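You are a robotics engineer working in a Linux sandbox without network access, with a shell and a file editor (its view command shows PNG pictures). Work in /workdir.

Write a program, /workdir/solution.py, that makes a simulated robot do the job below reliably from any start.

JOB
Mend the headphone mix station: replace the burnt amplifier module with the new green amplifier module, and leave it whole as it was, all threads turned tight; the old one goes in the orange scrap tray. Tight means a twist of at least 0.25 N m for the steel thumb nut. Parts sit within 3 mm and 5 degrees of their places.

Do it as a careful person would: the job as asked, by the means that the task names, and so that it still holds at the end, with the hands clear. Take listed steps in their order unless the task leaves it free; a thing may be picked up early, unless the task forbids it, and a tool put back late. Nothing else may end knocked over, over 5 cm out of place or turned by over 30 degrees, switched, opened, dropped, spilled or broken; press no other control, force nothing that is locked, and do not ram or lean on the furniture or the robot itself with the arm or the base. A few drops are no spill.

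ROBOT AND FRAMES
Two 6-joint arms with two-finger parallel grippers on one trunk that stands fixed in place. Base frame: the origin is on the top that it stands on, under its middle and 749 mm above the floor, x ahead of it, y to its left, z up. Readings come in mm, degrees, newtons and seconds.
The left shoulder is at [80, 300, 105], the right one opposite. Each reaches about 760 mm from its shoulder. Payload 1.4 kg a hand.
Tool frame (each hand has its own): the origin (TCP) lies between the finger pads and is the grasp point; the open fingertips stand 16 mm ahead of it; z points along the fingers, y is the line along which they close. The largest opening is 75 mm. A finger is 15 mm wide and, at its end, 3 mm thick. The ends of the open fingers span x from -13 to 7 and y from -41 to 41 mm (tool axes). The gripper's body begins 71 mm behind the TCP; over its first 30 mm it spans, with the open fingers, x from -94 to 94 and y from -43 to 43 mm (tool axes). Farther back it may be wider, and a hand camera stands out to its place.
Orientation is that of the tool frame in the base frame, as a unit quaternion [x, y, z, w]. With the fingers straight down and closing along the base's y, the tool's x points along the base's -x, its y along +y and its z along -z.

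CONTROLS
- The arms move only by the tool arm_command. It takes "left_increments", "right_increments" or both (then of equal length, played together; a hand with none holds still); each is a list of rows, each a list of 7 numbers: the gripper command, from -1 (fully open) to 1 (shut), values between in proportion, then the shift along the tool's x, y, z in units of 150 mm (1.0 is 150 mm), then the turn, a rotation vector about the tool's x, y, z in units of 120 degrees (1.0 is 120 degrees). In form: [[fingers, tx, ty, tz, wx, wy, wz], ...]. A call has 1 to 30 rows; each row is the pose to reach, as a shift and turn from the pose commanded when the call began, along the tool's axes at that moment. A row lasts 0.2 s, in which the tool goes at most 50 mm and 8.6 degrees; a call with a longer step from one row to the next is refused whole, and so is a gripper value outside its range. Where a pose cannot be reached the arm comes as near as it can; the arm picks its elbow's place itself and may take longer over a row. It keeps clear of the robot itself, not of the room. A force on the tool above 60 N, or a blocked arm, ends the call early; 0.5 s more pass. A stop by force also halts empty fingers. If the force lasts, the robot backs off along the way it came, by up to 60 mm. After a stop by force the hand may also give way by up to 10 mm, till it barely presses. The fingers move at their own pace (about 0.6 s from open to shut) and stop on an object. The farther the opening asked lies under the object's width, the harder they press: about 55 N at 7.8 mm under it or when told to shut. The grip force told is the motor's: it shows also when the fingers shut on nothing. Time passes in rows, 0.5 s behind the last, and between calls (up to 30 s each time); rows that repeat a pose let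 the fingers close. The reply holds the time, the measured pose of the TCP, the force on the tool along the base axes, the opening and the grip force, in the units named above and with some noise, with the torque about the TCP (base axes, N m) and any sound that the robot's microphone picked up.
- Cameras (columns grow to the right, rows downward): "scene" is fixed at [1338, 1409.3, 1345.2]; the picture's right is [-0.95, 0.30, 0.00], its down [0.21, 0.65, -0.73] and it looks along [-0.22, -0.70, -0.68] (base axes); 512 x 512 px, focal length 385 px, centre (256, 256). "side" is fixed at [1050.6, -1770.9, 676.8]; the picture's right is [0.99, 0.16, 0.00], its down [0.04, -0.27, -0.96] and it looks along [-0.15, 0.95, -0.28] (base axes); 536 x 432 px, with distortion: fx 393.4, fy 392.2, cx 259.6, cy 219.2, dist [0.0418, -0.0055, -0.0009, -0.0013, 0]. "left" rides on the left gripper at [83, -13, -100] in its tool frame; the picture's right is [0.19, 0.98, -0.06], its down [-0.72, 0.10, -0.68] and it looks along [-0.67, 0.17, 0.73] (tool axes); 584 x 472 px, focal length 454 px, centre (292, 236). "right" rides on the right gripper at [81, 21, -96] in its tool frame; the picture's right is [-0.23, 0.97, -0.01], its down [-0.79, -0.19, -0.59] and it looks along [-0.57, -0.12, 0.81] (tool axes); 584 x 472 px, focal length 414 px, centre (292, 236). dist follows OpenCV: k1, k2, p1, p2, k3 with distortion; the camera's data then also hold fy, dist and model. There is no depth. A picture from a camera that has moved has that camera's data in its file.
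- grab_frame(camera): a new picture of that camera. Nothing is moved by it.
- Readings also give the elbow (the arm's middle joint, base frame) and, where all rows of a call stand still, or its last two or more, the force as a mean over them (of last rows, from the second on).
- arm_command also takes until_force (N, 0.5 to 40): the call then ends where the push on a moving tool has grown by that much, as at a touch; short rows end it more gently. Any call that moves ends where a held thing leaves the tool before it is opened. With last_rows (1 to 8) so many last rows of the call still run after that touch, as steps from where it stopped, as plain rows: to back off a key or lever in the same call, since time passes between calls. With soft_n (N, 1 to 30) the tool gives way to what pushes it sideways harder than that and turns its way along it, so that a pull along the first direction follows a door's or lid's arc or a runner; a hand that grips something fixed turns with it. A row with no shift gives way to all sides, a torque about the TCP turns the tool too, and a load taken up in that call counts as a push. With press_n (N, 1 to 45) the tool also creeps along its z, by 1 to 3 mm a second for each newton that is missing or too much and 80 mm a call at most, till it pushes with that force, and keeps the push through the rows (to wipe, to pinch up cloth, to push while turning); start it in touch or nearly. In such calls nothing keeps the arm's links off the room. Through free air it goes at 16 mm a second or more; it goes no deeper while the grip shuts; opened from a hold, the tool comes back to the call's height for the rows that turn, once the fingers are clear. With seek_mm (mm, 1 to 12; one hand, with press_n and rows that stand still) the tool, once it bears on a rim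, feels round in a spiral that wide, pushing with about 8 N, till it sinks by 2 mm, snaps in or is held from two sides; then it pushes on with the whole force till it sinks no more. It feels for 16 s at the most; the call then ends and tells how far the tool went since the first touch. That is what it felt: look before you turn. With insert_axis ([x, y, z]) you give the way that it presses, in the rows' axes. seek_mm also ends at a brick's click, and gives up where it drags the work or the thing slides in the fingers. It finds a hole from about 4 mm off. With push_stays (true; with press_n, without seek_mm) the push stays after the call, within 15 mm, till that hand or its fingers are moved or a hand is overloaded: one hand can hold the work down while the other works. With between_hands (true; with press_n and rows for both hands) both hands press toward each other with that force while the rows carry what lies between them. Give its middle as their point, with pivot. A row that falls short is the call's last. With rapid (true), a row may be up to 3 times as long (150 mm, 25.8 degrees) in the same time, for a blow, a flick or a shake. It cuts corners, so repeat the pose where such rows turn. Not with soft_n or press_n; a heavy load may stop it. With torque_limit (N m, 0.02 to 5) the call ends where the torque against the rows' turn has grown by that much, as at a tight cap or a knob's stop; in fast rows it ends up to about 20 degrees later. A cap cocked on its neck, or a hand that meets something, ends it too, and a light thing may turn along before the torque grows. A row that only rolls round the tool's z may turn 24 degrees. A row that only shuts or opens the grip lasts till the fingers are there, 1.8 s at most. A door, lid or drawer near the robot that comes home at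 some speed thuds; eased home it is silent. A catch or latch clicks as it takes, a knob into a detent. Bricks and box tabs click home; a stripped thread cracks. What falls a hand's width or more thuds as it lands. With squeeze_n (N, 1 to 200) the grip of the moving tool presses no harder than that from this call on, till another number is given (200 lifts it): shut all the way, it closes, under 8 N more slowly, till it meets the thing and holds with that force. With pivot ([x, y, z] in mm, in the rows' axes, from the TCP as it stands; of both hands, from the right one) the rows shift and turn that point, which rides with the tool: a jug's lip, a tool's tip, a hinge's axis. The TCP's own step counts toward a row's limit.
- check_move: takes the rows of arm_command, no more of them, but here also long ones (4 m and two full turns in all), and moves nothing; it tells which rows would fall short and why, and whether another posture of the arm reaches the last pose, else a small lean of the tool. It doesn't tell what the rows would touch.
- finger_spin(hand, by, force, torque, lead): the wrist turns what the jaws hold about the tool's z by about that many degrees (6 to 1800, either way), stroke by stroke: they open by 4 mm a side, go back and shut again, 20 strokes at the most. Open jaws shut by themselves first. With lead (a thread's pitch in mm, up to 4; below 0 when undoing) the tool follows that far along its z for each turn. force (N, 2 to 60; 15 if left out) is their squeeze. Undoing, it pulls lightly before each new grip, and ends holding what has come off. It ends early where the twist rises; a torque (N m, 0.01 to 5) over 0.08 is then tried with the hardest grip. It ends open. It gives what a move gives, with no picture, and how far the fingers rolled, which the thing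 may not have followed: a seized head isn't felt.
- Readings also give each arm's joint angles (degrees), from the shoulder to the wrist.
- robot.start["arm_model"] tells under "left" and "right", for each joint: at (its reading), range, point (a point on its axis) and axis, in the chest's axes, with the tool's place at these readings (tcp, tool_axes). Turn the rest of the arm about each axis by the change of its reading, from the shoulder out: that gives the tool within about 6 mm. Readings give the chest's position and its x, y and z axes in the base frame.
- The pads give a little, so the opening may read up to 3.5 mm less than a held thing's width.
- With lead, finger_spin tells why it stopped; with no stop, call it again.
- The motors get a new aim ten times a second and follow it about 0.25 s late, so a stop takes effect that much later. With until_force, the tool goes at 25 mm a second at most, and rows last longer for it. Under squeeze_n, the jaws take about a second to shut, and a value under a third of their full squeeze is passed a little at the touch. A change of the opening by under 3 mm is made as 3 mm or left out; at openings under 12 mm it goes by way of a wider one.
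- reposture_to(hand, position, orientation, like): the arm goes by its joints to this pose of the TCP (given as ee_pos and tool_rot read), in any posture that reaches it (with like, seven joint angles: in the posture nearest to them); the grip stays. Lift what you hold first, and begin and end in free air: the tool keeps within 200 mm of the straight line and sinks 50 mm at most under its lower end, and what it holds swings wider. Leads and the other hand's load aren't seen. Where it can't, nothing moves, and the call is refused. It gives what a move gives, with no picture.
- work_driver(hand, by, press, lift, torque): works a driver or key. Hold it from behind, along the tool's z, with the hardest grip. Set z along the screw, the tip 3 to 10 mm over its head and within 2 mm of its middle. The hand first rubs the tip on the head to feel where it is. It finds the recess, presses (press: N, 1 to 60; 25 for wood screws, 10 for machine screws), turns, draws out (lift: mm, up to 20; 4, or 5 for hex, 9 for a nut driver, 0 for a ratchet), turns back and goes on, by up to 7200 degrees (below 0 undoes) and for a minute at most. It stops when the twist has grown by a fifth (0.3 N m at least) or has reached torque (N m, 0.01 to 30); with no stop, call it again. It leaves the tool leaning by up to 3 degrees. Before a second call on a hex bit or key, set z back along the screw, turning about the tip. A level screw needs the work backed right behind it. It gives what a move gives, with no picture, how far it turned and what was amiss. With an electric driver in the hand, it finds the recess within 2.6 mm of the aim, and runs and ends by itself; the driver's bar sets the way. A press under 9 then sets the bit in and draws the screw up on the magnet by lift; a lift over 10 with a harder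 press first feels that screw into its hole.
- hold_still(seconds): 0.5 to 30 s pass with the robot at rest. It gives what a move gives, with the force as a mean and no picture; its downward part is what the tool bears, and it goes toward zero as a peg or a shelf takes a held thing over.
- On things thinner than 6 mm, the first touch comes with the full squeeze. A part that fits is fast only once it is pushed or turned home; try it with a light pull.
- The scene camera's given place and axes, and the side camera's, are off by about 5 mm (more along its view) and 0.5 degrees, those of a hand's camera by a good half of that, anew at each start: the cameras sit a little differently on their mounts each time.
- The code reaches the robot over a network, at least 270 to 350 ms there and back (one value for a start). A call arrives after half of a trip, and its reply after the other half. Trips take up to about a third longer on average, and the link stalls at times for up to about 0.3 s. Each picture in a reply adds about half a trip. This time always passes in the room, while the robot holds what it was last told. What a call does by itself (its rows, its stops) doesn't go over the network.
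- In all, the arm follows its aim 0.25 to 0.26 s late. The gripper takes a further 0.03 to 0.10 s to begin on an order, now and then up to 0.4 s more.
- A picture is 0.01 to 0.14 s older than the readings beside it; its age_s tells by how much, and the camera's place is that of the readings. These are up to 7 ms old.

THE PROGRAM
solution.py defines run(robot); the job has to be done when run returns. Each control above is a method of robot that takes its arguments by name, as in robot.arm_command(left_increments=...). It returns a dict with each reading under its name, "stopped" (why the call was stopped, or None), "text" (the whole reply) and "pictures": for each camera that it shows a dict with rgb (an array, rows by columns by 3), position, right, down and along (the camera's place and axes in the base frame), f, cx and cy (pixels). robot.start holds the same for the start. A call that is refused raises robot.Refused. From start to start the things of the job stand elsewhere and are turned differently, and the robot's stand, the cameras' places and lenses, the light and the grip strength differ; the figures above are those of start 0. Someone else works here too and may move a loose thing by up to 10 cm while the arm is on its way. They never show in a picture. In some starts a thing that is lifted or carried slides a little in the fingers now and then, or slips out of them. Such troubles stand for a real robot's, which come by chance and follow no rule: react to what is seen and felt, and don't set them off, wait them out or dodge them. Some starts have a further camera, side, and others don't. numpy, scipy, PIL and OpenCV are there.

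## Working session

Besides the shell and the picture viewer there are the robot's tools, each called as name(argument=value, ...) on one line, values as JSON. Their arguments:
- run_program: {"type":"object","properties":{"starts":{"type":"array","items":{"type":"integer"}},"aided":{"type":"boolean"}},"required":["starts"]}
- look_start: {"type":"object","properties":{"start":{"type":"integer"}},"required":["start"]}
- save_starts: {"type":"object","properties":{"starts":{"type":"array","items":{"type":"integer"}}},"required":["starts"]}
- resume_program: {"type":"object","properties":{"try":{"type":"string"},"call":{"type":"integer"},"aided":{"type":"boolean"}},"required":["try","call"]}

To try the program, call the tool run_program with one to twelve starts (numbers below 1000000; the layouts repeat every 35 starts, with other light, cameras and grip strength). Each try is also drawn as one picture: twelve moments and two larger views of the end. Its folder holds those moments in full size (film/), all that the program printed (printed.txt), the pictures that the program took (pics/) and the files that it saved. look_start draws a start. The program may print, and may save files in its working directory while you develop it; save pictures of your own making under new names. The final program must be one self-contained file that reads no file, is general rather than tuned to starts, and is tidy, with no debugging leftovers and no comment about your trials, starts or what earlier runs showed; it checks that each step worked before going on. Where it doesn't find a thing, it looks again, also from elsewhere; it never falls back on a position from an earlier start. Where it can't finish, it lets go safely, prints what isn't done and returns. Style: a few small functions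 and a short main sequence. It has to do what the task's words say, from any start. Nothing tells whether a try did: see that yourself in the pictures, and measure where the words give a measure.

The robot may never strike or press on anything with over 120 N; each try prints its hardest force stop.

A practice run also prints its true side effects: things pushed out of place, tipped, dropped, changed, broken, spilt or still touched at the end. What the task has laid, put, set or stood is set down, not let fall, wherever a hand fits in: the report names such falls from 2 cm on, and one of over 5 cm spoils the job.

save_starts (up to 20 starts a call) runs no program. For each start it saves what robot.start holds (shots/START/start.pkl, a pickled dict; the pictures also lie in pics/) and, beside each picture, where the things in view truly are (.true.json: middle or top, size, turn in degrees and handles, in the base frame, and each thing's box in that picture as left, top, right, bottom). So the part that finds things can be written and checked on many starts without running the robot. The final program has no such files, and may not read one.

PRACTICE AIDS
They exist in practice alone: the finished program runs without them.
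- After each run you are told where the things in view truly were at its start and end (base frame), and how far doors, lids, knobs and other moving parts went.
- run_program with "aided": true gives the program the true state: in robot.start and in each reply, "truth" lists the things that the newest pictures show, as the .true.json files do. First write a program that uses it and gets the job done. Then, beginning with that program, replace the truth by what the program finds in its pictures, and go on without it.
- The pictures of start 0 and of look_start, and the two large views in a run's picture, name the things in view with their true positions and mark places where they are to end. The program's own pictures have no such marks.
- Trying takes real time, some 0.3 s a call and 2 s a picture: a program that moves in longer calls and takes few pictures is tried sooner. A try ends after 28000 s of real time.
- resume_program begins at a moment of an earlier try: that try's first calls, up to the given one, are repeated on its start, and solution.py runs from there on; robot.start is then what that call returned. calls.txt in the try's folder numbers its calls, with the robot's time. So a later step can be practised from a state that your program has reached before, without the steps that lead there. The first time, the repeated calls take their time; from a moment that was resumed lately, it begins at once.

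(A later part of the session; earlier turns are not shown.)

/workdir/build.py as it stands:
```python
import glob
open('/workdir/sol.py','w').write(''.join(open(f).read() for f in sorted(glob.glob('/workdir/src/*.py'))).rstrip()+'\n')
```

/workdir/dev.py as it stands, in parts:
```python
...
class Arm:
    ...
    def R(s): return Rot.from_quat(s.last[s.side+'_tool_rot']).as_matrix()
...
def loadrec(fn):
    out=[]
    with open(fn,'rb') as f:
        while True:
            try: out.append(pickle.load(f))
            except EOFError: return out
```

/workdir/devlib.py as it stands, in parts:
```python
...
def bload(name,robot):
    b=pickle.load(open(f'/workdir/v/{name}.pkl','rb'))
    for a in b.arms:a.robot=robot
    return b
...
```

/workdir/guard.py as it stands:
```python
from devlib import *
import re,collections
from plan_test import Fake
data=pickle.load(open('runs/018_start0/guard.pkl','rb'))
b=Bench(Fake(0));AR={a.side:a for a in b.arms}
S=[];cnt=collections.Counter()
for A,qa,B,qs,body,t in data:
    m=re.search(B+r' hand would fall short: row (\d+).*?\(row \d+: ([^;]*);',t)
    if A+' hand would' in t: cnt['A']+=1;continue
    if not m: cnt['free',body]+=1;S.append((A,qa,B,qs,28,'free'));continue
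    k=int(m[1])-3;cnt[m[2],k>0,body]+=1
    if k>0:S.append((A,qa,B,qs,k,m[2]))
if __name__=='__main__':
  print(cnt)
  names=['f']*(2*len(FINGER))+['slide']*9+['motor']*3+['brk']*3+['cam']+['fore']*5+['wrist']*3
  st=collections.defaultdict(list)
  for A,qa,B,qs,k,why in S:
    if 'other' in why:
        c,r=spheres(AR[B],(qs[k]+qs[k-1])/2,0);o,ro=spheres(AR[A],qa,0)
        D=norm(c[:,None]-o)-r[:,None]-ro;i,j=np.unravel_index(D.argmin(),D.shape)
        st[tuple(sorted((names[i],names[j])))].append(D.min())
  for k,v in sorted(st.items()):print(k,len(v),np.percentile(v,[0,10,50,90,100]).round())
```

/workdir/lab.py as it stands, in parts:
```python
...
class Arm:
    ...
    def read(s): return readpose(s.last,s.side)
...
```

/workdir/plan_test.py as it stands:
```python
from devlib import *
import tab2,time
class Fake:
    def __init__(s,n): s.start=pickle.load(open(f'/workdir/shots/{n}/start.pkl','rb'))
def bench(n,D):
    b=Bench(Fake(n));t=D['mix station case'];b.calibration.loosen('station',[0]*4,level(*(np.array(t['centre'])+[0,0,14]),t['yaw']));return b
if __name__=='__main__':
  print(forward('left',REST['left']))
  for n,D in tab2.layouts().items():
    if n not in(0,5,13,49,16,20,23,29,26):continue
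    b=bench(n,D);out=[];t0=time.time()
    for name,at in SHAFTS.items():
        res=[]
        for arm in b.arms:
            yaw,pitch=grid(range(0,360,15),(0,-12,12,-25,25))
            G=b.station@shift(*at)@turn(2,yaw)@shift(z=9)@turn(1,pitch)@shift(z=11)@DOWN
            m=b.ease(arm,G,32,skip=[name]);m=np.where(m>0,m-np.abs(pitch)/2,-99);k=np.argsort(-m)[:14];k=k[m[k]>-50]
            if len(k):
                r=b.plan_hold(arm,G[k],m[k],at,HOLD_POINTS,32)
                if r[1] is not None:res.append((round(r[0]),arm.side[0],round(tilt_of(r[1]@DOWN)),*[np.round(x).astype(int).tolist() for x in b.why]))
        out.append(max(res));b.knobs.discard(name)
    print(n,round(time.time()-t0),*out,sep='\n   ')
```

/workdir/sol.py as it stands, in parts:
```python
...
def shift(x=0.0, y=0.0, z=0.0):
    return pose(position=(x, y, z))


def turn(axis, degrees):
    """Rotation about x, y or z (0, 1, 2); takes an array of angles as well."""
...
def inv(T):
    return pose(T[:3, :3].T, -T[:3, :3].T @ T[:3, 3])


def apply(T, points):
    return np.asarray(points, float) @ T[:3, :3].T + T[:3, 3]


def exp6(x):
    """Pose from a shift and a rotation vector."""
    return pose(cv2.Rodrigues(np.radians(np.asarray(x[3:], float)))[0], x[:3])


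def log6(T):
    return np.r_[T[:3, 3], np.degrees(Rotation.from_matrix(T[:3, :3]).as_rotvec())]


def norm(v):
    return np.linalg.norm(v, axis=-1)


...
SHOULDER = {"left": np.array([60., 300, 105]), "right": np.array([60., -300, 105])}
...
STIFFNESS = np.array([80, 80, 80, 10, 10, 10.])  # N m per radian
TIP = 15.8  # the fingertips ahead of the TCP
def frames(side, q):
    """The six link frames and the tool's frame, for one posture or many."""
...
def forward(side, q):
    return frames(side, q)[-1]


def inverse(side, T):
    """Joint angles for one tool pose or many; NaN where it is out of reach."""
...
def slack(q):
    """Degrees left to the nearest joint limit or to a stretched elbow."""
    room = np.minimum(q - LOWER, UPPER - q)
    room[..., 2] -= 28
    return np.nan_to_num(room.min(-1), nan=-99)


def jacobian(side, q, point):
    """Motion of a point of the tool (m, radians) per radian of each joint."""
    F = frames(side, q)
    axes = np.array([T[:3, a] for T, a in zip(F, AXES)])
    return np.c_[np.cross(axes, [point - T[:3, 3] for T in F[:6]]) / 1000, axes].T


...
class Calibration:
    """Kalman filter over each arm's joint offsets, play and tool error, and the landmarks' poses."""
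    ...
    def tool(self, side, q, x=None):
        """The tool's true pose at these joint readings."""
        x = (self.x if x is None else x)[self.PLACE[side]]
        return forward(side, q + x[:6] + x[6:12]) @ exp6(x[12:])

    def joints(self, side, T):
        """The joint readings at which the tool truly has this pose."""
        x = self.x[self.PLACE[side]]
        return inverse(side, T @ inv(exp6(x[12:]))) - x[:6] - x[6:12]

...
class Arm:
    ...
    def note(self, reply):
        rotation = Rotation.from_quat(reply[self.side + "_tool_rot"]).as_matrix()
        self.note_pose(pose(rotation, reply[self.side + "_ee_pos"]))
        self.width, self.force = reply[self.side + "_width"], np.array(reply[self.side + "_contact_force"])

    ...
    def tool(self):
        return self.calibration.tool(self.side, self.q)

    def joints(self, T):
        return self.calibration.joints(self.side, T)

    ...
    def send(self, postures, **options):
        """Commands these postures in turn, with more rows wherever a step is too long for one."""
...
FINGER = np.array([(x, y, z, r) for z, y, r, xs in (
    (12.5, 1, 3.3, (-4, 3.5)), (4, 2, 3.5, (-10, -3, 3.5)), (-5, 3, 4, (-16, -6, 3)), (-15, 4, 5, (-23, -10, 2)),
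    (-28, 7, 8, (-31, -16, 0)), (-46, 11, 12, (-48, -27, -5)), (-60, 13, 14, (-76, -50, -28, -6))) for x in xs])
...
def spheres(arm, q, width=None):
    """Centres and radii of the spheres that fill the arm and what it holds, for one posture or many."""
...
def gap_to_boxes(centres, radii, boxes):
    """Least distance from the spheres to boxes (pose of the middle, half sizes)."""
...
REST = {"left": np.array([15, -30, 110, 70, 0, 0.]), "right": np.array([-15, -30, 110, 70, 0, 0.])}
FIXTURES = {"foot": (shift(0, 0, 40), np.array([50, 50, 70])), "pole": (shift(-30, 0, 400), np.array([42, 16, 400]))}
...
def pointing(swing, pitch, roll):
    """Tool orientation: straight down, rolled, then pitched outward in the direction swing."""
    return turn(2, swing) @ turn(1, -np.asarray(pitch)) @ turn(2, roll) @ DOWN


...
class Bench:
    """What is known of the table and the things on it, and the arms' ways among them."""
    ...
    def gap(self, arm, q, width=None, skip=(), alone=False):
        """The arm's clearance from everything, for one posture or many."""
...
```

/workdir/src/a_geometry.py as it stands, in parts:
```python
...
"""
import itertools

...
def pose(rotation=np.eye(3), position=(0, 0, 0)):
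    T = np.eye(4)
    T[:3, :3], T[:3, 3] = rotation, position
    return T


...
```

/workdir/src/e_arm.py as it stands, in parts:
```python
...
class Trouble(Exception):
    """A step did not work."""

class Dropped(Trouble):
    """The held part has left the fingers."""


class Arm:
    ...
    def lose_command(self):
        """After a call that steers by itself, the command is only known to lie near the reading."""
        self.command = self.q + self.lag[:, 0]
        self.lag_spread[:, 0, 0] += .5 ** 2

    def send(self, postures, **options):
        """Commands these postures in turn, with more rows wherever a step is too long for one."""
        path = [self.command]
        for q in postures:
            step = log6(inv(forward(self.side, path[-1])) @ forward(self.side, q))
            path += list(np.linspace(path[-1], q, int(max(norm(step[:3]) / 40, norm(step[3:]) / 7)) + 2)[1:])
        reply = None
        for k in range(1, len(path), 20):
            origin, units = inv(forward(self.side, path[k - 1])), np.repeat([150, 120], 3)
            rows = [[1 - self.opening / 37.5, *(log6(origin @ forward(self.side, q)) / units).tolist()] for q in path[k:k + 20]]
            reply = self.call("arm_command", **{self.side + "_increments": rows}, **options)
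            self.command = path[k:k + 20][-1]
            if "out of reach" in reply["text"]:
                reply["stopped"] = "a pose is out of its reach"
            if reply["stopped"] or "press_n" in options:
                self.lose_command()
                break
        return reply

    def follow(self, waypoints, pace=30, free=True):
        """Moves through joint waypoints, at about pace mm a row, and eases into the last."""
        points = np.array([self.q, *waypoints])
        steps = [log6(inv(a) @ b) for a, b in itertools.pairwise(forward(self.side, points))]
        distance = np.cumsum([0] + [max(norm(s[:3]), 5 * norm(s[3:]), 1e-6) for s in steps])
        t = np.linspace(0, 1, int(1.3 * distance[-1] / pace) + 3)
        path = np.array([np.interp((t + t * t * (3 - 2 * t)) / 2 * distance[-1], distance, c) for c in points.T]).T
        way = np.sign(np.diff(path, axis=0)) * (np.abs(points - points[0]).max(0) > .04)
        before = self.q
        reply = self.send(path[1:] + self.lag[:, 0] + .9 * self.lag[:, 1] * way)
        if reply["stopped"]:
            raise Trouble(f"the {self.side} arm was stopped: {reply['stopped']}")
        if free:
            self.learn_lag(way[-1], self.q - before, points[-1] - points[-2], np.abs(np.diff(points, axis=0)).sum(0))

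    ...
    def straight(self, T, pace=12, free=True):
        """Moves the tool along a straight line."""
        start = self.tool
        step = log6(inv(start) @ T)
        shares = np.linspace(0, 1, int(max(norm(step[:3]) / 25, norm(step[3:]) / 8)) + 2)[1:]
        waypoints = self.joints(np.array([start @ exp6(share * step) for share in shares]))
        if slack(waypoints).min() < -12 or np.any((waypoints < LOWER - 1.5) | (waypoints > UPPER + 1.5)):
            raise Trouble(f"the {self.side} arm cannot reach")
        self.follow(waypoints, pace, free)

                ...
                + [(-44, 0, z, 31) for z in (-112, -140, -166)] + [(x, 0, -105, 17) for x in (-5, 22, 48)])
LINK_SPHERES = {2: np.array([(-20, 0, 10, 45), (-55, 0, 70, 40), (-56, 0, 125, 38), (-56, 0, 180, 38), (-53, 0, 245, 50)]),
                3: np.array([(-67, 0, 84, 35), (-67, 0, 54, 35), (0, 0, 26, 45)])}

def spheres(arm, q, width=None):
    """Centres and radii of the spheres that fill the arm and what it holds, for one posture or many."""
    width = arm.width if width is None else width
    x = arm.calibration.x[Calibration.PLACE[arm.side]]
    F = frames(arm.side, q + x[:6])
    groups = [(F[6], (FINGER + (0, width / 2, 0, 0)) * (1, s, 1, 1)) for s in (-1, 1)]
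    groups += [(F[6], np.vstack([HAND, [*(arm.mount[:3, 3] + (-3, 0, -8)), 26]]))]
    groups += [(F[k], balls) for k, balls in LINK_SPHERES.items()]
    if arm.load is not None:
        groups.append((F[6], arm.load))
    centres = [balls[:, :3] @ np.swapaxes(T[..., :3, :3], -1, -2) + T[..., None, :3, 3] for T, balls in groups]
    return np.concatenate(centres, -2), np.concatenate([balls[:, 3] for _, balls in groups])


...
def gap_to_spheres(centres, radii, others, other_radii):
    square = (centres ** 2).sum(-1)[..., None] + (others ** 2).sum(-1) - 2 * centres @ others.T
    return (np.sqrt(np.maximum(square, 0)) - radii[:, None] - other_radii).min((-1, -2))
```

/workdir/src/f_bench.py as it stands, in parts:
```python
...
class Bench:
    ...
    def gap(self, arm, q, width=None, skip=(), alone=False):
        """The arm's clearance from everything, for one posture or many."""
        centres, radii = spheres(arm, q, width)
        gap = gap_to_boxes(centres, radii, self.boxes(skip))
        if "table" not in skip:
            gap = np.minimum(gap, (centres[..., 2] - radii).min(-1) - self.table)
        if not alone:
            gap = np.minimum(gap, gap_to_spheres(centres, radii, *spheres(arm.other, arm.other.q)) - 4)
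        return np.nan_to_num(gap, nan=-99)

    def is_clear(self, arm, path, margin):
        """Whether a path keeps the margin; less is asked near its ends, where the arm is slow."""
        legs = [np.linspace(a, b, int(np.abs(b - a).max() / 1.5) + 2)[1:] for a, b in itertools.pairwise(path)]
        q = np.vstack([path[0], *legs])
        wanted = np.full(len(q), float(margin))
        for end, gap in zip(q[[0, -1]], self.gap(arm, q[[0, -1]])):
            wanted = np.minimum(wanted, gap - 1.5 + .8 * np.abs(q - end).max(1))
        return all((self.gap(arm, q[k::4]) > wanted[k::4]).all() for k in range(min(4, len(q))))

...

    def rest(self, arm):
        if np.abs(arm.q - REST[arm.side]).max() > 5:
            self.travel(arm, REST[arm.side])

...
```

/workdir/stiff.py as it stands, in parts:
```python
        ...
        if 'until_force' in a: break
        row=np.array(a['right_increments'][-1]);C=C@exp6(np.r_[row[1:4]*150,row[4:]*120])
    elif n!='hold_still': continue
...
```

```bash
cd /workdir && python - <<'E'
import sys;sys.path.insert(0,'/workdir')
from devlib import *
class F: 
    count=0
b=bload('white',F());L,R=b.arms
rec=loadrec('runs/019_start0/rec.pkl')
for a in b.arms:a.note(rec[-1][2])
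b.knobs.discard('white');R.load=np.array([[0,0,9,13.]])
goal=REST['left']
for q in np.linspace(L.q,goal,12):
    c,r=spheres(L,q)
    print(q,b.gap(L,q).round(),b.gap(L,q,alone=True).round(),gap_to_boxes(c,r,FIXTURES.values()).round(),L.calibration.tool('left',q)[:3,3])
for i,(n,k,r) in enumerate(rec[:4]):print(r['t'],r['left_ee_pos'])
E
```

```text
[-80.18  39.07  68.18  48.53 -35.78  -7.3 ] 18.0 18.0 50.0 [ 226.49 -166.22   73.16]
[-71.53  32.8   71.98  50.48 -32.53  -6.63] -28.0 38.0 90.0 [ 282.15 -120.54   97.66]
[-62.88  26.52  75.78  52.43 -29.28  -5.97] -40.0 90.0 127.0 [326.88 -67.06 120.  ]
[-54.22  20.24  79.58  54.38 -26.02  -5.31] -2.0 134.0 161.0 [359.59  -8.46 139.98]
[-45.57  13.96  83.39  56.33 -22.77  -4.64] 59.0 151.0 189.0 [379.81  52.46 157.45]
[-36.92   7.68  87.19  58.29 -19.52  -3.98] 127.0 166.0 213.0 [387.77 112.91 172.28]
[-28.26   1.4   90.99  60.24 -16.26  -3.32] 178.0 178.0 231.0 [384.34 170.34 184.37]
[-19.61  -4.88  94.79  62.19 -13.01  -2.65] 187.0 187.0 240.0 [370.93 222.5  193.67]
[-10.96 -11.16  98.59  64.14  -9.76  -1.99] 193.0 193.0 244.0 [349.39 267.62 200.15]
[ -2.31 -17.44 102.4   66.1   -6.51  -1.33] 197.0 197.0 242.0 [321.89 304.47 203.84]
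[  6.35 -23.72 106.2   68.05  -3.25  -0.66] 198.0 198.0 233.0 [290.75 332.44 204.78]
[ 15. -30. 110.  70.   0.   0.] 196.0 196.0 216.0 [258.3  351.48 203.08]
312.7 [193.9, 336.3, 214.9]
318.9 [250.8, 138.1, 244.2]
322.9 [236.1, -162.2, 93.0]
324.9 [233.4, -163.2, 58.9]
```

```bash
cd /workdir && python - <<'E'
p='src/f_bench.py';s=open(p).read()
old=s[s.index("    def is_clear"):s.index("    def rest")]
new='''    def route(self, arm, goal, margin):
        """Waypoints of a clear way to a posture, from two random trees that grow together; or None."""
        ends = np.array([arm.q, goal])
        end_gaps, least_slack = self.gap(arm, ends), min(slack(ends).min() - .1, 1)

        def advance(a, b):
            q = np.linspace(a, b, int(np.abs(b - a).max() / 1.5) + 2)
            wanted = np.minimum((end_gaps - 1.5 + .7 * np.abs(q[:, None] - ends).max(-1)).min(-1), margin)
            for k in range(0, len(q), 16):
                bad = (self.gap(arm, q[k:k + 16]) < wanted[k:k + 16]) | (slack(q[k:k + 16]) < least_slack)
                if bad.any():
                    return q[max(k + bad.argmax() - 3, 0)]
            return b

        def grow(tree, aim):
            branch = tree[norm((np.array([path[-1] for path in tree]) - aim) * (1, 1, 1, .6, .5, .3)).argmin()]
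            tree.append(branch + [advance(branch[-1], aim)])
            return tree[-1]

        trees = [[[end]] for end in ends]
        for k in range(300):
            aim = ends[k % 2] + (0, -3 * min(k, 4), 0, 0, 0, 0) + self.random.normal(0, min(max(k - 4, 0), 12 + k % 5 * 6), 6)
            first = grow(trees[k % 2], aim)
            second = grow(trees[1 - k % 2], first[-1])
            if np.array_equal(first[-1], second[-1]):
                path = (first + second[-2::-1])[::1 - k % 2 * 2]
                for _ in range(30 * (k > 0)):
                    i, pull = self.random.integers(1, len(path) - 1), self.random.choice([.3, .6, 1])
                    q = path[i] + pull * ((path[i - 1] + path[i + 1]) / 2 - path[i])
                    if all(np.array_equal(advance(path[j], q), q) for j in (i - 1, i + 1)):
                        path[i:i + 1] = [] if pull == 1 and len(path) > 3 else [q]
                return path[1:]

    def travel(self, arm, goal):
        for margin in (25, 14):
            if waypoints := self.route(arm, goal, margin):
                return arm.follow(waypoints)
        raise Trouble(f"the {arm.side} arm finds no clear way")

'''
s=s.replace(old,new);open(p,'w').write(s)
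p='src/e_arm.py';s=open(p).read()
old=s[s.index("    def follow"):s.index("        way = np.sign")]
new='''    def follow(self, waypoints, pace=35, free=True):
        """Moves through joint waypoints at about pace mm a row, slowing at sharp corners and at the end."""
        points = np.array([self.q, *waypoints])
        steps = np.array([log6(inv(a) @ b) * (1, 1, 1, 5, 5, 5) for a, b in itertools.pairwise(forward(self.side, points))])
        distance = np.cumsum(np.r_[0, np.maximum(norm(steps.reshape(-1, 2, 3)).max(1), 1e-6)])
        legs = np.diff(points, axis=0) / (norm(np.diff(points, axis=0))[:, None] + 1e-9)
        stops = np.r_[0, distance[1:-1][(legs[1:] * legs[:-1]).sum(1) < .85], distance[-1]]
        marks = [0]
        for a, b in itertools.pairwise(stops):
            t = np.linspace(0, 1, int(1.3 * (b - a) / pace) + 3)[1:]
            marks += list(a + (t + t * t * (3 - 2 * t)) / 2 * (b - a))
        path = np.array([np.interp(marks, distance, c) for c in points.T]).T
'''
s=s.replace(old,new);open(p,'w').write(s)
E
python build.py; python - <<'E'
import sys,time;sys.path.insert(0,'/workdir')
from devlib import *
class F: 
    count=0
b=bload('white',F());L,R=b.arms
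rec=loadrec('runs/019_start0/rec.pkl')
for a in b.arms:a.note(rec[-1][2])
b.knobs.discard('white');R.load=np.array([[0,0,9,13.]])
for i in range(5):
    t=time.time();p=b.route(L,REST['left'],25);print(time.time()-t,p and np.array(p).round().tolist())
E
```

```text
1.6502468585968018 None
1.6933658123016357 None
0.2955143451690674 [[-86.0, 19.0, 87.0, 55.0, -24.0, -12.0], [-71.0, -2.0, 74.0, 85.0, -1.0, 5.0], [-38.0, -9.0, 87.0, 76.0, -4.0, 2.0], [15.0, -30.0, 110.0, 70.0, 0.0, 0.0]]
1.714834451675415 None
1.7048485279083252 None
```

```bash
cd /workdir && python - <<'E'
p='src/f_bench.py';s=open(p).read()
old=s[s.index("        trees = [[[end]]"):s.index("            second = grow(")]
new='''        trees = [[[end]] for end in ends]
        for k in range(200):
            aim = trees[k % 2][-1 if k % 3 else self.random.integers(len(trees[k % 2]))][-1]
            if k:
                aims = aim + self.random.normal((0, -2, 0, 0, 0, 0), 4 + k % 5 * min(k, 4), (24, 6))
                aim = aims[np.argmax(np.minimum(self.gap(arm, aims), 90) - 99 * (slack(aims) < 2))]
            first = grow(trees[k % 2], aim)
'''
s=s.replace(old,new).replace("- 1.5 + .7 * np.abs(q[:, None]","- 1.5 + .35 * np.abs(q[:, None]");open(p,'w').write(s)
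E
python build.py; python - <<'E'
import sys,time;sys.path.insert(0,'/workdir')
from devlib import *
class F: 
    count=0
b=bload('white',F());L,R=b.arms
rec=loadrec('runs/019_start0/rec.pkl')
for a in b.arms:a.note(rec[-1][2])
b.knobs.discard('white');R.load=np.array([[0,0,9,13.]])
print([b.gap(L,L.joints(shift(z=z)@L.tool)).round() for z in range(0,150,15)],[b.gap(L,L.joints(L.tool@shift(z=-z))).round() for z in range(0,150,15)])
for i in range(8):
    t=time.time();p=b.route(L,REST['left'],25);print(round(time.time()-t,2),p and np.array(p).round().tolist())
E
```

```text
[np.float64(18.0), np.float64(17.0), np.float64(13.0), np.float64(13.0), np.float64(-0.0), np.float64(-13.0), np.float64(-25.0), np.float64(-35.0), np.float64(-99.0), np.float64(-99.0)] [np.float64(18.0), np.float64(24.0), np.float64(27.0), np.float64(27.0), np.float64(20.0), np.float64(16.0), np.float64(14.0), np.float64(13.0), np.float64(6.0), np.float64(-0.0)]
0.4 [[-84.0, 21.0, 75.0, 58.0, -26.0, -11.0], [-82.0, 8.0, 77.0, 61.0, -19.0, -7.0], [-74.0, -28.0, 84.0, 51.0, -15.0, 3.0], [15.0, -30.0, 110.0, 70.0, 0.0, 0.0]]
0.55 [[-84.0, 27.0, 76.0, 46.0, -37.0, -5.0], [-85.0, 21.0, 76.0, 47.0, -37.0, -7.0], [-81.0, 12.0, 73.0, 52.0, -26.0, -6.0], [-73.0, 1.0, 71.0, 63.0, -20.0, -5.0], [-29.0, -14.0, 91.0, 67.0, -11.0, -3.0], [15.0, -30.0, 110.0, 70.0, 0.0, 0.0]]
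0.44 [[-82.0, 30.0, 72.0, 49.0, -29.0, -3.0], [-83.0, 21.0, 76.0, 49.0, -23.0, -0.0], [-82.0, 13.0, 77.0, 48.0, -22.0, -1.0], [-80.0, 4.0, 78.0, 48.0, -22.0, -3.0], [-35.0, -9.0, 90.0, 59.0, -14.0, -2.0], [15.0, -30.0, 110.0, 70.0, 0.0, 0.0]]
0.53 [[-83.0, 26.0, 77.0, 42.0, -25.0, -2.0], [-83.0, 15.0, 79.0, 42.0, -24.0, 0.0], [-74.0, -1.0, 78.0, 43.0, -24.0, 12.0], [15.0, -30.0, 110.0, 70.0, 0.0, 0.0]]
0.32 [[-82.0, 32.0, 73.0, 47.0, -31.0, -7.0], [-83.0, 26.0, 78.0, 45.0, -29.0, -7.0], [-83.0, 21.0, 79.0, 45.0, -29.0, -4.0], [-81.0, 13.0, 78.0, 47.0, -21.0, 5.0], [-72.0, 2.0, 76.0, 49.0, -21.0, -1.0], [-48.0, -2.0, 84.0, 55.0, -18.0, -2.0], [-22.0, -10.0, 94.0, 61.0, -13.0, -2.0], [15.0, -30.0, 110.0, 70.0, 0.0, 0.0]]
0.29 [[-83.0, 29.0, 72.0, 54.0, -32.0, -12.0], [-83.0, 18.0, 71.0, 60.0, -29.0, -20.0], [-71.0, 5.0, 43.0, 62.0, -28.0, -31.0], [15.0, -30.0, 110.0, 70.0, 0.0, 0.0]]
0.44 [[-82.0, 27.0, 74.0, 49.0, -28.0, -15.0], [-83.0, 19.0, 77.0, 49.0, -25.0, -23.0], [-78.0, 9.0, 79.0, 47.0, -25.0, -26.0], [-71.0, -3.0, 81.0, 46.0, -27.0, -24.0], [-55.0, -7.0, 87.0, 52.0, -26.0, -15.0], [-32.0, -8.0, 93.0, 59.0, -19.0, -7.0], [15.0, -30.0, 110.0, 70.0, 0.0, 0.0]]
0.56 [[-82.0, 33.0, 71.0, 46.0, -36.0, -9.0], [-83.0, 24.0, 79.0, 42.0, -25.0, -12.0], [-83.0, 16.0, 83.0, 41.0, -13.0, -16.0], [-57.0, -8.0, 71.0, 54.0, -16.0, -11.0], [15.0, -30.0, 110.0, 70.0, 0.0, 0.0]]
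```

```bash
cd /workdir && python - <<'E'
p='src/e_arm.py';s=open(p).read()
s=s.replace('''def spheres(arm, q, width=None):
    """Centres and radii of the spheres that fill the arm and what it holds, for one posture or many."""
    width = arm.width if width is None else width
    x = arm.calibration.x[Calibration.PLACE[arm.side]]
    F = frames(arm.side, q + x[:6])
''','''def spheres(arm, q, width=None, true=True):
    """Centres and radii of the spheres that fill the arm and what it holds, for one posture or many.

    They lie where the arm truly is, or else where the robot's own collision guard takes it to be.
    """
    width = arm.width if width is None else width
    F = frames(arm.side, q + true * arm.calibration.x[Calibration.PLACE[arm.side][:6]])
''')
open(p,'w').write(s)
p='src/f_bench.py';s=open(p).read()
s=s.replace('''        if not alone:
            gap = np.minimum(gap, gap_to_spheres(centres, radii, *spheres(arm.other, arm.other.q)) - 4)
''','''        for true in (True, False) * (not alone):
            others = spheres(arm.other, arm.other.q, true=true)
            gap = np.minimum(gap, gap_to_spheres(*spheres(arm, q, width, true), *others) - 4 * true)
''')
open(p,'w').write(s)
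E
python build.py
```

```text
(no output)
```

resume_program(try="runs/014_start0", call=157)

```text
start 0: the program crashed; ended at 337 s after 11 calls; force stops 0; side effects: mix white is still touched; picture: runs/020_start0/film.png
truly, at the start (base frame, mm): mix station case middle [244.0, -215.0, 20.0], turned 85.0 degrees; mix station faceplate middle [244.0, -215.0, 42.0], turned 85.0 degrees; green amplifier module middle [336.0, 318.0, 12.0], turned 138.0 degrees; steel thumb nut middle [203.0, -298.0, 41.0], turned 85.0 degrees; steel thumb nut middle [218.0, -127.0, 41.0], turned 85.0 degrees; red level knob middle [269.0, -302.0, 46.0], turned 85.0 degrees; yellow level knob middle [273.0, -260.0, 46.0], turned 85.0 degrees; green level knob middle [276.0, -218.0, 46.0], turned 85.0 degrees; blue level knob middle [280.0, -176.0, 46.0], turned 85.0 degrees; white level knob middle [283.0, -134.0, 46.0], turned 85.0 degrees; orange scrap tray top [218.0, 227.0, 4.0], turned -89.0 degrees; grey spares board middle [255.0, 248.0, -1.0], turned 105.0 degrees; orange scrap tray middle [218.0, 227.0, 11.0], turned -89.0 degrees; blue album cassette middle [237.0, -356.0, -272.0], turned -172.0 degrees; black stylus scale middle [275.0, 219.0, -296.0], turned 98.0 degrees; pink polishing cloth middle [95.0, -600.0, 9.0], its own corners [[110.0, -711.0, -8.0], [89.0, -618.0, -9.0], [3.0, -545.0, -9.0], [192.0, -581.0, -9.0]], 32% lying open
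truly, at the end (base frame, mm): mix station case middle [245.0, -215.0, 20.0], turned 86.0 degrees; mix station faceplate middle [245.0, -215.0, 42.0], turned 86.0 degrees; green amplifier module middle [336.0, 318.0, 12.0], turned 138.0 degrees; steel thumb nut middle [204.0, -298.0, 41.0], turned 86.0 degrees; steel thumb nut middle [218.0, -127.0, 41.0], turned 86.0 degrees; red level knob middle [414.0, -293.0, 2.0], turned 91.0 degrees; yellow level knob middle [413.0, -339.0, 2.0], turned -178.0 degrees; green level knob middle [416.0, -389.0, 2.0], turned -178.0 degrees; blue level knob middle [410.0, -239.0, 2.0], turned 169.0 degrees; white level knob middle [284.0, -133.0, 77.0], turned 86.0 degrees; orange scrap tray top [218.0, 227.0, 4.0], turned -89.0 degrees; orange scrap tray middle [218.0, 227.0, 11.0], turned -89.0 degrees; silver record weight middle [288.0, -116.0, -288.0], turned 95.0 degrees; grey spares board middle [255.0, 248.0, -1.0], turned 105.0 degrees; green bubble level middle [284.0, -21.0, -296.0], turned 91.0 degrees; blue album cassette middle [237.0, -356.0, -272.0], turned -172.0 degrees
(np.float64(25.247952434470335), np.float64(30.962373532583925), np.float64(24.58695652173913), array([52.,  3.,  0.]), np.float64(42.0))
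up [4.56 4.77 6.01] [-0.04 -0.43 -0.15] F [-0.7  5.3 -0.3] w 0.0
touch [ 0.95 -1.17  0.27] [ 0.03 -0.37  0.09] F [-0.6  1.6  3.3] w 0.0
push [-5.81 -7.82 -1.77] [-0.93  0.35 -0.88] F [ 0.6 -4.6 26.9] w 0.0  
15 [ 81.8  -32.2   23.26] [  -0.23    0.61 -120.15] F [  1.5   2.3 -14. ] w 19.9  
19 [ 81.63 -32.41  23.56] [  -0.23    0.61 -120.15] F [  0.9   3.4 -17.9] w 19.9  
23 [ 83.13 -33.78  57.1 ] [   0.91   -4.67 -120.06] F [-2.2 -0.9 -3.2] w 19.9  ['heard: pop']
Traceback (most recent call last):
  File "solution.py", line 16, in run
    L.push(0,qh);L.straight(up);b.rest(L)
                                ~~~~~~^^^
  File "/workdir/sol.py", line 767, in rest
    self.travel(arm, REST[arm.side])
    ~~~~~~~~~~~^^^^^^^^^^^^^^^^^^^^^
  File "/workdir/sol.py", line 762, in travel
    return arm.follow(waypoints)
           ~~~~~~~~~~^^^^^^^^^^^
  File "/workdir/sol.py", line 540, in follow
    raise Trouble(f"the {self.side} arm was stopped: {reply['stopped']}")
sol.Trouble: the left arm was stopped: a pose is out of its reach
```

```bash
cd /workdir && python - <<'E'
import sys,time;sys.path.insert(0,'/workdir')
from devlib import *
class F: 
    count=0
b=bload('white',F());L,R=b.arms
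rec=loadrec('runs/020_start0/rec.pkl')
for a in b.arms:a.note(rec[-2][2])
n,k,r=rec[-1];print([l for l in r['text'].split('\n') if 'reach' in l]);print(L.q,R.q)
T0=forward('left',L.q)
names=['f']*(2*len(FINGER))+['slide']*9+['motor']*3+['brk']*3+['cam']+['fore']*5+['wrist']*3
for row in k['left_increments']:
    q=inverse('left',T0@exp6(np.array(row[1:])*np.repeat([150,120],3)))
    c,rr=spheres(L,q,None,False);o,ro=spheres(R,R.q,None,False);D=norm(c[:,None]-o)-rr[:,None]-ro;i,j=np.unravel_index(D.argmin(),D.shape)
    print(q.round(),D.min().round(),names[i],names[j],gap_to_boxes(c,rr,FIXTURES.values()).round())
E
```

```text
['left hand out of reach, approached as far as the arm can: row 6 (row 6: the arm would meet the other arm; short by 4.0 mm and 0.0 degrees)']
[-80.09  39.16  68.46  48.33 -35.85  -7.18] [ 29.71   3.62 109.08  64.52  -1.07  62.87]
[-82.  38.  71.  49. -35.  -8.] 29.0 slide brk 50.0
[-83.  35.  72.  51. -33.  -9.] 36.0 slide brk 40.0
[-85.  32.  74.  52. -31. -10.] 41.0 wrist fore 29.0
[-86.  31.  75.  53. -30. -11.] 41.0 wrist fore 26.0
[-85.  29.  73.  55. -29. -11.] 30.0 wrist fore 32.0
[-85.  27.  71.  57. -27. -12.] 29.0 wrist fore 36.0
[-84.  24.  69.  60. -25. -12.] 26.0 wrist fore 42.0
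[-83.  22.  68.  63. -23. -13.] 25.0 wrist fore 46.0
[-82.  19.  66.  66. -21. -13.] 34.0 wrist fore 48.0
[-82.  17.  65.  68. -19. -14.] 37.0 f cam 47.0
[-81.  15.  64.  70. -18. -14.] 40.0 f cam 47.0
[-80.  14.  63.  70. -20. -14.] 31.0 f cam 53.0
[-78.  13.  63.  70. -22. -14.] 29.0 f cam 59.0
[-77.  12.  62.  71. -24. -13.] 36.0 f cam 66.0
[-75.  10.  61.  71. -26. -13.] 52.0 f cam 74.0
[-72.   8.  61.  72. -29. -13.] 75.0 f cam 83.0
[-70.   6.  60.  72. -31. -13.] 89.0 f fore 93.0
[-68.   4.  59.  73. -34. -13.] 109.0 f fore 103.0
[-65.   2.  58.  73. -37. -13.] 135.0 f fore 114.0
[-63.   0.  58.  74. -40. -13.] 165.0 f fore 125.0
```

```bash
cd /workdir && python - <<'E'
import sys;sys.path.insert(0,'/workdir')
from guard import *
names=['f']*(2*len(FINGER))+['slide']*9+['motor']*3+['brk']*3+['cam']+['fore']*5+['wrist']*3
for A,qa,B,qs,k,why in S:
    if 'other' in why:
        qb=(qs[k]+qs[k-1])/2
        c,r=spheres(AR[B],qb,0);o,ro=spheres(AR[A],qa,0)
        D=norm(c[:,None]-o)-r[:,None]-ro;i,j=np.unravel_index(D.argmin(),D.shape)
        if D.min()>11:
            res=[]
            for (cc,rr,s,q) in ((c,r,A,qa),(o,ro,B,qb)):
                l=apply(inv(frames(s,q)[1]),cc);d=np.hypot(norm(l[:,:2]),l[:,2]-l[:,2].clip(-100,264))-rr;m=d.argmin();res.append((names[m],round(d[m]),l[m].round().tolist()))
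            print(k,round(D.min()),names[i],names[j],min(res,key=lambda x:x[1]))
qa=np.array([29.71,3.62,109.08,64.52,-1.07,62.87]);c,r=spheres(AR['left'],np.array([-85,27,71,57,-27,-12.]),0)
l=apply(inv(frames('right',qa)[1]),c);d=np.hypot(norm(l[:,:2]),l[:,2]-l[:,2].clip(-100,264))-r;m=d.argmin();print(names[m],d[m],l[m])
l=apply(inv(frames('right',qa)[2]),c);print(l[-8:])
E
```

```text
6 45 wrist cam ('wrist', 32, [32.0, -59.0, 154.0])
11 21 wrist fore ('wrist', 44, [28.0, 74.0, 205.0])
7 31 wrist cam ('wrist', 36, [45.0, -55.0, 158.0])
6 78 wrist cam ('wrist', 41, [36.0, -68.0, 33.0])
3 17 f cam ('f', 70, [63.0, -56.0, 175.0])
8 97 wrist cam ('wrist', 41, [23.0, -73.0, 24.0])
9 47 wrist fore ('wrist', 36, [4.0, -71.0, 168.0])
1 32 f fore ('wrist', 86, [59.0, -105.0, 272.0])
wrist 64.06395592783238 [ 60.19  78.68 216.96]
[[-66.93 382.55 185.47]
 [-80.83 324.15 150.53]
 [-65.87 274.55 132.04]
 [-50.02 225.07 113.99]
 [-28.62 166.98  93.97]
 [ 24.78  78.68  72.26]
 [ -2.35  90.2   66.66]
 [-11.35 156.11  95.77]]
```

```bash
cd /workdir && python - <<'E'
p='src/e_arm.py';s=open(p).read()
old=s[s.index("LINK_SPHERES ="):s.index("def spheres")]
new='''LINK_SPHERES = {1: np.array([(0, 0, z, 44) for z in (30, 90, 150, 205)]),
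                2: np.array([(0, 0, 5, 60), (-35, 0, 65, 58), (-56, 0, 125, 40), (-56, 0, 180, 38), (-53, 0, 245, 50)]),
                3: np.array([(-67, 0, 84, 35), (-67, 0, 54, 35), (0, 0, 26, 45)])}


'''
s=s.replace(old,new)
s=s.replace('''class Dropped(Trouble):''','''class OutOfReach(Trouble):
    """The robot would not take a pose."""


class Dropped(Trouble):''')
s=s.replace('''            if "out of reach" in reply["text"]:
                reply["stopped"] = "a pose is out of its reach"
''','''            if "out of reach" in reply["text"] and not reply["stopped"]:
                self.lose_command()
                raise OutOfReach(f"the {self.side} arm cannot reach")
''')
s=s.replace('''            raise Trouble(f"the {self.side} arm cannot reach")
        self.follow''','''            raise OutOfReach(f"the {self.side} arm cannot reach")
        self.follow''')
open(p,'w').write(s)
p='src/f_bench.py';s=open(p).read()
old=s[s.index("    def travel"):s.index("    def rest")]
new='''    def travel(self, arm, goal):
        for margin in (25, 35, 25, 14):
            with contextlib.suppress(OutOfReach):
                if waypoints := self.route(arm, goal, margin):
                    return arm.follow(waypoints)
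        raise Trouble(f"the {arm.side} arm finds no clear way")

'''
s=s.replace(old,new);open(p,'w').write(s)
p='src/a_geometry.py';s=open(p).read()
s=s.replace("import itertools","import contextlib\nimport itertools");open(p,'w').write(s)
E
python build.py
```

```text
(no output)
```

resume_program(try="runs/014_start0", call=157)

```text
start 0: the program crashed; ended at 327 s after 5 calls; force stops 0; side effects: mix plate is still touched; mix white is still touched; picture: runs/021_start0/film.png
truly, at the start (base frame, mm): mix station case middle [244.0, -215.0, 20.0], turned 85.0 degrees; mix station faceplate middle [244.0, -215.0, 42.0], turned 85.0 degrees; green amplifier module middle [336.0, 318.0, 12.0], turned 138.0 degrees; steel thumb nut middle [203.0, -298.0, 41.0], turned 85.0 degrees; steel thumb nut middle [218.0, -127.0, 41.0], turned 85.0 degrees; red level knob middle [269.0, -302.0, 46.0], turned 85.0 degrees; yellow level knob middle [273.0, -260.0, 46.0], turned 85.0 degrees; green level knob middle [276.0, -218.0, 46.0], turned 85.0 degrees; blue level knob middle [280.0, -176.0, 46.0], turned 85.0 degrees; white level knob middle [283.0, -134.0, 46.0], turned 85.0 degrees; orange scrap tray top [218.0, 227.0, 4.0], turned -89.0 degrees; grey spares board middle [255.0, 248.0, -1.0], turned 105.0 degrees; orange scrap tray middle [218.0, 227.0, 11.0], turned -89.0 degrees; blue album cassette middle [237.0, -356.0, -272.0], turned -172.0 degrees; black stylus scale middle [275.0, 219.0, -296.0], turned 98.0 degrees; pink polishing cloth middle [95.0, -600.0, 9.0], its own corners [[110.0, -711.0, -8.0], [89.0, -618.0, -9.0], [3.0, -545.0, -9.0], [192.0, -581.0, -9.0]], 32% lying open
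truly, at the end (base frame, mm): mix station case middle [245.0, -215.0, 20.0], turned 86.0 degrees; mix station faceplate middle [245.0, -215.0, 42.0], turned 86.0 degrees; green amplifier module middle [336.0, 318.0, 12.0], turned 138.0 degrees; steel thumb nut middle [204.0, -298.0, 41.0], turned 86.0 degrees; steel thumb nut middle [218.0, -127.0, 41.0], turned 86.0 degrees; red level knob middle [414.0, -293.0, 2.0], turned 91.0 degrees; yellow level knob middle [413.0, -339.0, 2.0], turned -178.0 degrees; green level knob middle [416.0, -389.0, 2.0], turned -178.0 degrees; blue level knob middle [410.0, -239.0, 2.0], turned 169.0 degrees; white level knob middle [283.0, -134.0, 46.0], turned 85.0 degrees; orange scrap tray top [218.0, 227.0, 4.0], turned -89.0 degrees; silver record weight middle [288.0, -116.0, -288.0], turned 95.0 degrees; orange scrap tray middle [218.0, 227.0, 11.0], turned -89.0 degrees; green bubble level middle [284.0, -21.0, -296.0], turned 91.0 degrees; blue album cassette middle [237.0, -356.0, -272.0], turned -172.0 degrees; grey spares board middle [255.0, 248.0, -1.0], turned 105.0 degrees
(np.float64(12.536200943579487), np.float64(26.48463225615432), np.float64(24.58695652173913), array([52.,  3.,  0.]), np.float64(32.0))
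up [4.43 1.2  6.65] [-0.03 -0.78  0.06] F [-1.6  8.8 -1.9] w 0.0
touch [-0.07 -0.95 -0.25] [ 0.09 -0.1   0.12] F [ 0.  -3.9  5.4] w 0.0
push [-6.62 -7.23 -3.37] [-0.93  0.83 -0.93] F [ 0.4 -1.4 24.7] w 0.0  
Traceback (most recent call last):
  File "solution.py", line 12, in run
    r=R.push(-f,q,0,True);sh(R,f,S,r)
  File "/workdir/sol.py", line 605, in push
    return self.send(np.linspace(self.command, goal, rows + 1)[1:])
           ~~~~~~~~~^^^^^^^^^^^^^^^^^^^^^^^^^^^^^^^^^^^^^^^^^^^^^^^
  File "/workdir/sol.py", line 524, in send
    raise OutOfReach(f"the {self.side} arm cannot reach")
sol.OutOfReach: the right arm cannot reach
```

```bash
cd /workdir && python - <<'E'
import sys,time;sys.path.insert(0,'/workdir')
from devlib import *
class F: 
    count=0
b=bload('white',F());L,R=b.arms
rec=loadrec('runs/021_start0/rec.pkl')
for a in b.arms:a.note(rec[-2][2])
n,k,r=rec[-1];print([l for l in r['text'].split('\n') if 'reach' in l]);print(L.q,R.q)
T0=forward('right',R.command)
names=['f']*(2*len(FINGER))+['slide']*9+['motor']*3+['brk']*3+['cam']+['upper']*4+['fore']*5+['wrist']*3
J = jacobian('left', L.q, apply(forward('left', L.q), (0, 0, TIP)))[:3];ql=L.q+np.degrees(-26*J[2]/STIFFNESS)
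for row in k['right_increments']:
  for qq in (L.q,ql):
    q=inverse('right',T0@exp6(np.array(row[1:])*np.repeat([150,120],3)))
    c,rr=spheres(R,q,None,False);o,ro=spheres(L,qq,None,False);D=norm(c[:,None]-o)-rr[:,None]-ro;i,j=np.unravel_index(D.argmin(),D.shape)
    print(q.round(),qq.round(),D.min().round(),names[i],names[j],gap_to_boxes(c,rr,FIXTURES.values()).round())
E
```

```text
['right hand out of reach, approached as far as the arm can: row 3 (row 3: the arm would meet the other arm; short by 7.0 mm and 1.0 degrees)']
[-77.45  44.87  61.44  55.68 -25.54  -7.47] [ 29.67   5.48 114.32  57.84  -0.85  62.57]
[ 30.   5. 114.  59.  -1.  62.] [-77.  45.  61.  56. -26.  -7.] 12.0 slide slide 159.0
[ 30.   5. 114.  59.  -1.  62.] [-77.  54.  67.  61. -15. -10.] 26.0 brk fore 159.0
[ 29.   3. 112.  60.  -2.  62.] [-77.  45.  61.  56. -26.  -7.] 11.0 slide slide 163.0
[ 29.   3. 112.  60.  -2.  62.] [-77.  54.  67.  61. -15. -10.] 20.0 cam fore 163.0
[ 29.   2. 111.  62.  -2.  62.] [-77.  45.  61.  56. -26.  -7.] 13.0 slide slide 167.0
[ 29.   2. 111.  62.  -2.  62.] [-77.  54.  67.  61. -15. -10.] 15.0 cam fore 167.0
```

```bash
cd /workdir && sed -i '/plan_hold/d' solution.py
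```

```text
(no output)
```

resume_program(try="runs/014_start0", call=157)

```text
start 0: the program crashed; ended at 371 s after 24 calls; force stops 0; side effects: none; picture: runs/022_start0/film.png
truly, at the start (base frame, mm): mix station case middle [244.0, -215.0, 20.0], turned 85.0 degrees; mix station faceplate middle [244.0, -215.0, 42.0], turned 85.0 degrees; green amplifier module middle [336.0, 318.0, 12.0], turned 138.0 degrees; steel thumb nut middle [203.0, -298.0, 41.0], turned 85.0 degrees; steel thumb nut middle [218.0, -127.0, 41.0], turned 85.0 degrees; red level knob middle [269.0, -302.0, 46.0], turned 85.0 degrees; yellow level knob middle [273.0, -260.0, 46.0], turned 85.0 degrees; green level knob middle [276.0, -218.0, 46.0], turned 85.0 degrees; blue level knob middle [280.0, -176.0, 46.0], turned 85.0 degrees; white level knob middle [283.0, -134.0, 46.0], turned 85.0 degrees; orange scrap tray top [218.0, 227.0, 4.0], turned -89.0 degrees; grey spares board middle [255.0, 248.0, -1.0], turned 105.0 degrees; orange scrap tray middle [218.0, 227.0, 11.0], turned -89.0 degrees; blue album cassette middle [237.0, -356.0, -272.0], turned -172.0 degrees; black stylus scale middle [275.0, 219.0, -296.0], turned 98.0 degrees; pink polishing cloth middle [95.0, -600.0, 9.0], its own corners [[110.0, -711.0, -8.0], [89.0, -618.0, -9.0], [3.0, -545.0, -9.0], [192.0, -581.0, -9.0]], 32% lying open
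truly, at the end (base frame, mm): mix station case middle [245.0, -215.0, 20.0], turned 86.0 degrees; mix station faceplate middle [245.0, -215.0, 42.0], turned 86.0 degrees; green amplifier module middle [336.0, 318.0, 12.0], turned 138.0 degrees; steel thumb nut middle [204.0, -298.0, 41.0], turned 86.0 degrees; steel thumb nut middle [218.0, -127.0, 41.0], turned 86.0 degrees; red level knob middle [414.0, -293.0, 2.0], turned 91.0 degrees; yellow level knob middle [413.0, -339.0, 2.0], turned -178.0 degrees; green level knob middle [416.0, -389.0, 2.0], turned -178.0 degrees; blue level knob middle [410.0, -239.0, 2.0], turned 169.0 degrees; white level knob middle [408.0, -188.0, 2.0], turned 122.0 degrees; orange scrap tray top [218.0, 227.0, 4.0], turned -89.0 degrees; grey spares board middle [255.0, 248.0, -1.0], turned 105.0 degrees; orange scrap tray middle [218.0, 227.0, 11.0], turned -89.0 degrees; pink polishing cloth middle [95.0, -600.0, 9.0], its own corners [[110.0, -711.0, -8.0], [89.0, -618.0, -9.0], [3.0, -545.0, -9.0], [192.0, -581.0, -9.0]], 32% lying open; blue album cassette middle [237.0, -356.0, -272.0], turned -172.0 degrees; yellow kids t-shirt middle [-21.0, 518.0, 22.0], its own corners (two of the hem, then the upper outer ends) [[58.0, 526.0, -8.0], [-13.0, 515.0, -8.0], [-74.0, 615.0, -8.0], [37.0, 444.0, -8.0]], the middle of its top edge [-105.0, 537.0, -5.0], 20% lying open
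up [ -1.64 -11.21   1.74] [-0.62  0.15 -0.2 ] F [-0.8  9.2 -1.6] w 0.0
touch [ 0.68  0.84 -0.77] [ 0.54 -0.54 -0.34] F [-3.2 -5.3  8.1] w 0.0
push [-7.28 -7.11 -4.87] [-0.37  0.62 -1.83] F [ 1.3 -0.2 24.3] w 0.0  
15 [ 81.52 -32.21  23.26] [  -0.23    0.61 -120.15] F [ -0.4   2.4 -17.2] w 19.9  
19 [ 81.44 -32.32  23.56] [  -0.23    0.61 -120.15] F [  1.6   3.8 -18.4] w 19.9  
23 [ 83.92 -33.59  59.28] [   1.4    -4.15 -119.95] F [-1.2 -0.3 -1.5] w 19.9  ['heard: pop']
set [-0.77 -0.28 -0.49] [-0.09 -0.06 -0.03] F [0.6 0.2 4.2] w 19.9
saved knobs_off at call 178
Traceback (most recent call last):
  File "solution.py", line 24, in run
    b.travel(R,R.joints(G(25)));S=sight(R,M);R.straight(G(0));S=sight(R,M);R.settle(G(0));sh(R,'nut',S@shift(*at))
                                             ~~~~~~~~~~^^^^^^
  File "/workdir/sol.py", line 570, in straight
    self.follow(waypoints, pace, free)
    ~~~~~~~~~~~^^^^^^^^^^^^^^^^^^^^^^^
  File "/workdir/sol.py", line 544, in follow
    reply = self.send(path[1:] + self.lag[:, 0] + .9 * self.lag[:, 1] * way)
  File "/workdir/sol.py", line 524, in send
    raise OutOfReach(f"the {self.side} arm cannot reach")
sol.OutOfReach: the right arm cannot reach
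```

```bash
cd /workdir && python - <<'E'
import sys,time;sys.path.insert(0,'/workdir')
from devlib import *
class F: 
    count=0
b=bload('knobs_off',F());L,R=b.arms
rec=loadrec('runs/022_start0/rec.pkl')
for n,k,r in rec[-4:]:
    if 'right_ee_pos' in r:
        R.note(r);print(n,R.q,r['right_joint angles'],[l for l in r['text'].split('\n') if 'reach' in l])
print(len(rec))
E
tail -5 runs/022_start0/calls.txt
```

```text
arm_command [  0.31 -21.15 130.42  67.99  -0.61  -1.74] [0.3, -21.2, 0.0, 130.4, 68.0, 89.4, -1.8] []
arm_command [  0.26 -20.39 132.26  66.08  -0.37  -1.57] [0.3, -20.5, 0.0, 132.3, 66.0, 89.6, -1.6] ["right hand out of reach, approached as far as the arm can: row 2 (row 2: the arm would meet the robot's body; short by 3.0 mm and 0.0 degrees)"]
25
177 365.2 s arm_command
178 365.4 s grab_frame
179 368.9 s arm_command
180 369.1 s grab_frame
181 370.6 s arm_command
```

```bash
cd /workdir && cp solution.py exp_nut.py && cat > solution.py <<'E'
import sys,os,time,re; sys.path.insert(0,'/workdir')
from devlib import *
def rows(side,q0,qs,g):
    o=inv(forward(side,q0));u=np.repeat([150,120],3)
    return [[g,*(log6(o@forward(side,q))/u).tolist()] for q in qs]
def run(robot):
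    b=Bench(robot);L,R=b.arms;rng=np.random.default_rng(5);out=[];t0=time.time()
    for a in b.arms:
        a.opening=20;a.send([np.array([0,-10,100,80,0,0.])])
    while len(out)<400:
        B=b.arms[rng.integers(2)]
        sw=rng.uniform(-70,70);T=pointing(sw+rng.uniform(-90,90),rng.uniform(-25,25),0)@turn(2,rng.uniform(-60,60));z=rng.uniform(0,200)
        Ts=np.array([pose(T[:3,:3],SHOULDER[B.side]*(1,1,0)+(r*np.cos(np.radians(sw)),r*np.sin(np.radians(sw)),z)) for r in np.arange(230,40,-6.5)])
        qs=inverse(B.side,Ts);ok=slack(qs)>1
        qs=qs[:ok.argmin() if not ok.all() else 30]
        if len(qs)<14:continue
        r=robot.check_move(**{B.side+'_increments':rows(B.side,B.command,qs,.5)})
        out.append((B.side,qs,r['text']))
    pickle.dump(out,open(f'guard.pkl','wb'));print(len(out),time.time()-t0)
E
```

```text
(no output)
```

run_program(starts=[0])

```text
start 0: the program ran to its end; ended at 125 s after 402 calls; force stops 0; side effects: none; picture: runs/023_start0/film.png
truly, at the start (base frame, mm): mix station case middle [244.0, -215.0, 20.0], turned 85.0 degrees; mix station faceplate middle [244.0, -215.0, 42.0], turned 85.0 degrees; green amplifier module middle [336.0, 318.0, 12.0], turned 138.0 degrees; steel thumb nut middle [203.0, -298.0, 41.0], turned 85.0 degrees; steel thumb nut middle [218.0, -127.0, 41.0], turned 85.0 degrees; red level knob middle [269.0, -302.0, 46.0], turned 85.0 degrees; yellow level knob middle [273.0, -260.0, 46.0], turned 85.0 degrees; green level knob middle [276.0, -218.0, 46.0], turned 85.0 degrees; blue level knob middle [280.0, -176.0, 46.0], turned 85.0 degrees; white level knob middle [283.0, -134.0, 46.0], turned 85.0 degrees; orange scrap tray top [218.0, 227.0, 4.0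], turned -89.0 degrees; grey spares board middle [255.0, 248.0, -1.0], turned 105.0 degrees; orange scrap tray middle [218.0, 227.0, 11.0], turned -89.0 degrees; blue album cassette middle [237.0, -356.0, -272.0], turned -172.0 degrees; black stylus scale middle [275.0, 219.0, -296.0], turned 98.0 degrees; pink polishing cloth middle [95.0, -600.0, 9.0], its own corners [[110.0, -711.0, -8.0], [89.0, -618.0, -9.0], [3.0, -545.0, -9.0], [192.0, -581.0, -9.0]], 32% lying open
truly, at the end (base frame, mm): mix station case middle [244.0, -215.0, 20.0], turned 85.0 degrees; mix station faceplate middle [244.0, -215.0, 42.0], turned 85.0 degrees; green amplifier module middle [336.0, 318.0, 12.0], turned 138.0 degrees; steel thumb nut middle [203.0, -298.0, 41.0], turned 85.0 degrees; steel thumb nut middle [218.0, -127.0, 41.0], turned 85.0 degrees; red level knob middle [269.0, -302.0, 46.0], turned 85.0 degrees; yellow level knob middle [273.0, -260.0, 46.0], turned 85.0 degrees; green level knob middle [276.0, -218.0, 46.0], turned 85.0 degrees; blue level knob middle [280.0, -176.0, 46.0], turned 85.0 degrees; white level knob middle [283.0, -134.0, 46.0], turned 85.0 degrees; orange scrap tray top [218.0, 227.0, 4.0], turned -89.0 degrees; grey spares board middle [255.0, 248.0, -1.0], turned 105.0 degrees; orange scrap tray middle [218.0, 227.0, 11.0], turned -89.0 degrees; pink polishing cloth middle [95.0, -600.0, 9.0], its own corners [[110.0, -711.0, -8.0], [89.0, -618.0, -9.0], [3.0, -545.0, -9.0], [192.0, -581.0, -9.0]], 32% lying open; yellow kids t-shirt middle [-21.0, 518.0, 22.0], its own corners (two of the hem, then the upper outer ends) [[58.0, 526.0, -8.0], [-13.0, 515.0, -8.0], [-74.0, 615.0, -8.0], [37.0, 444.0, -8.0]], the middle of its top edge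 [-105.0, 537.0, -5.0], 20% lying open
400 149.43339681625366
```

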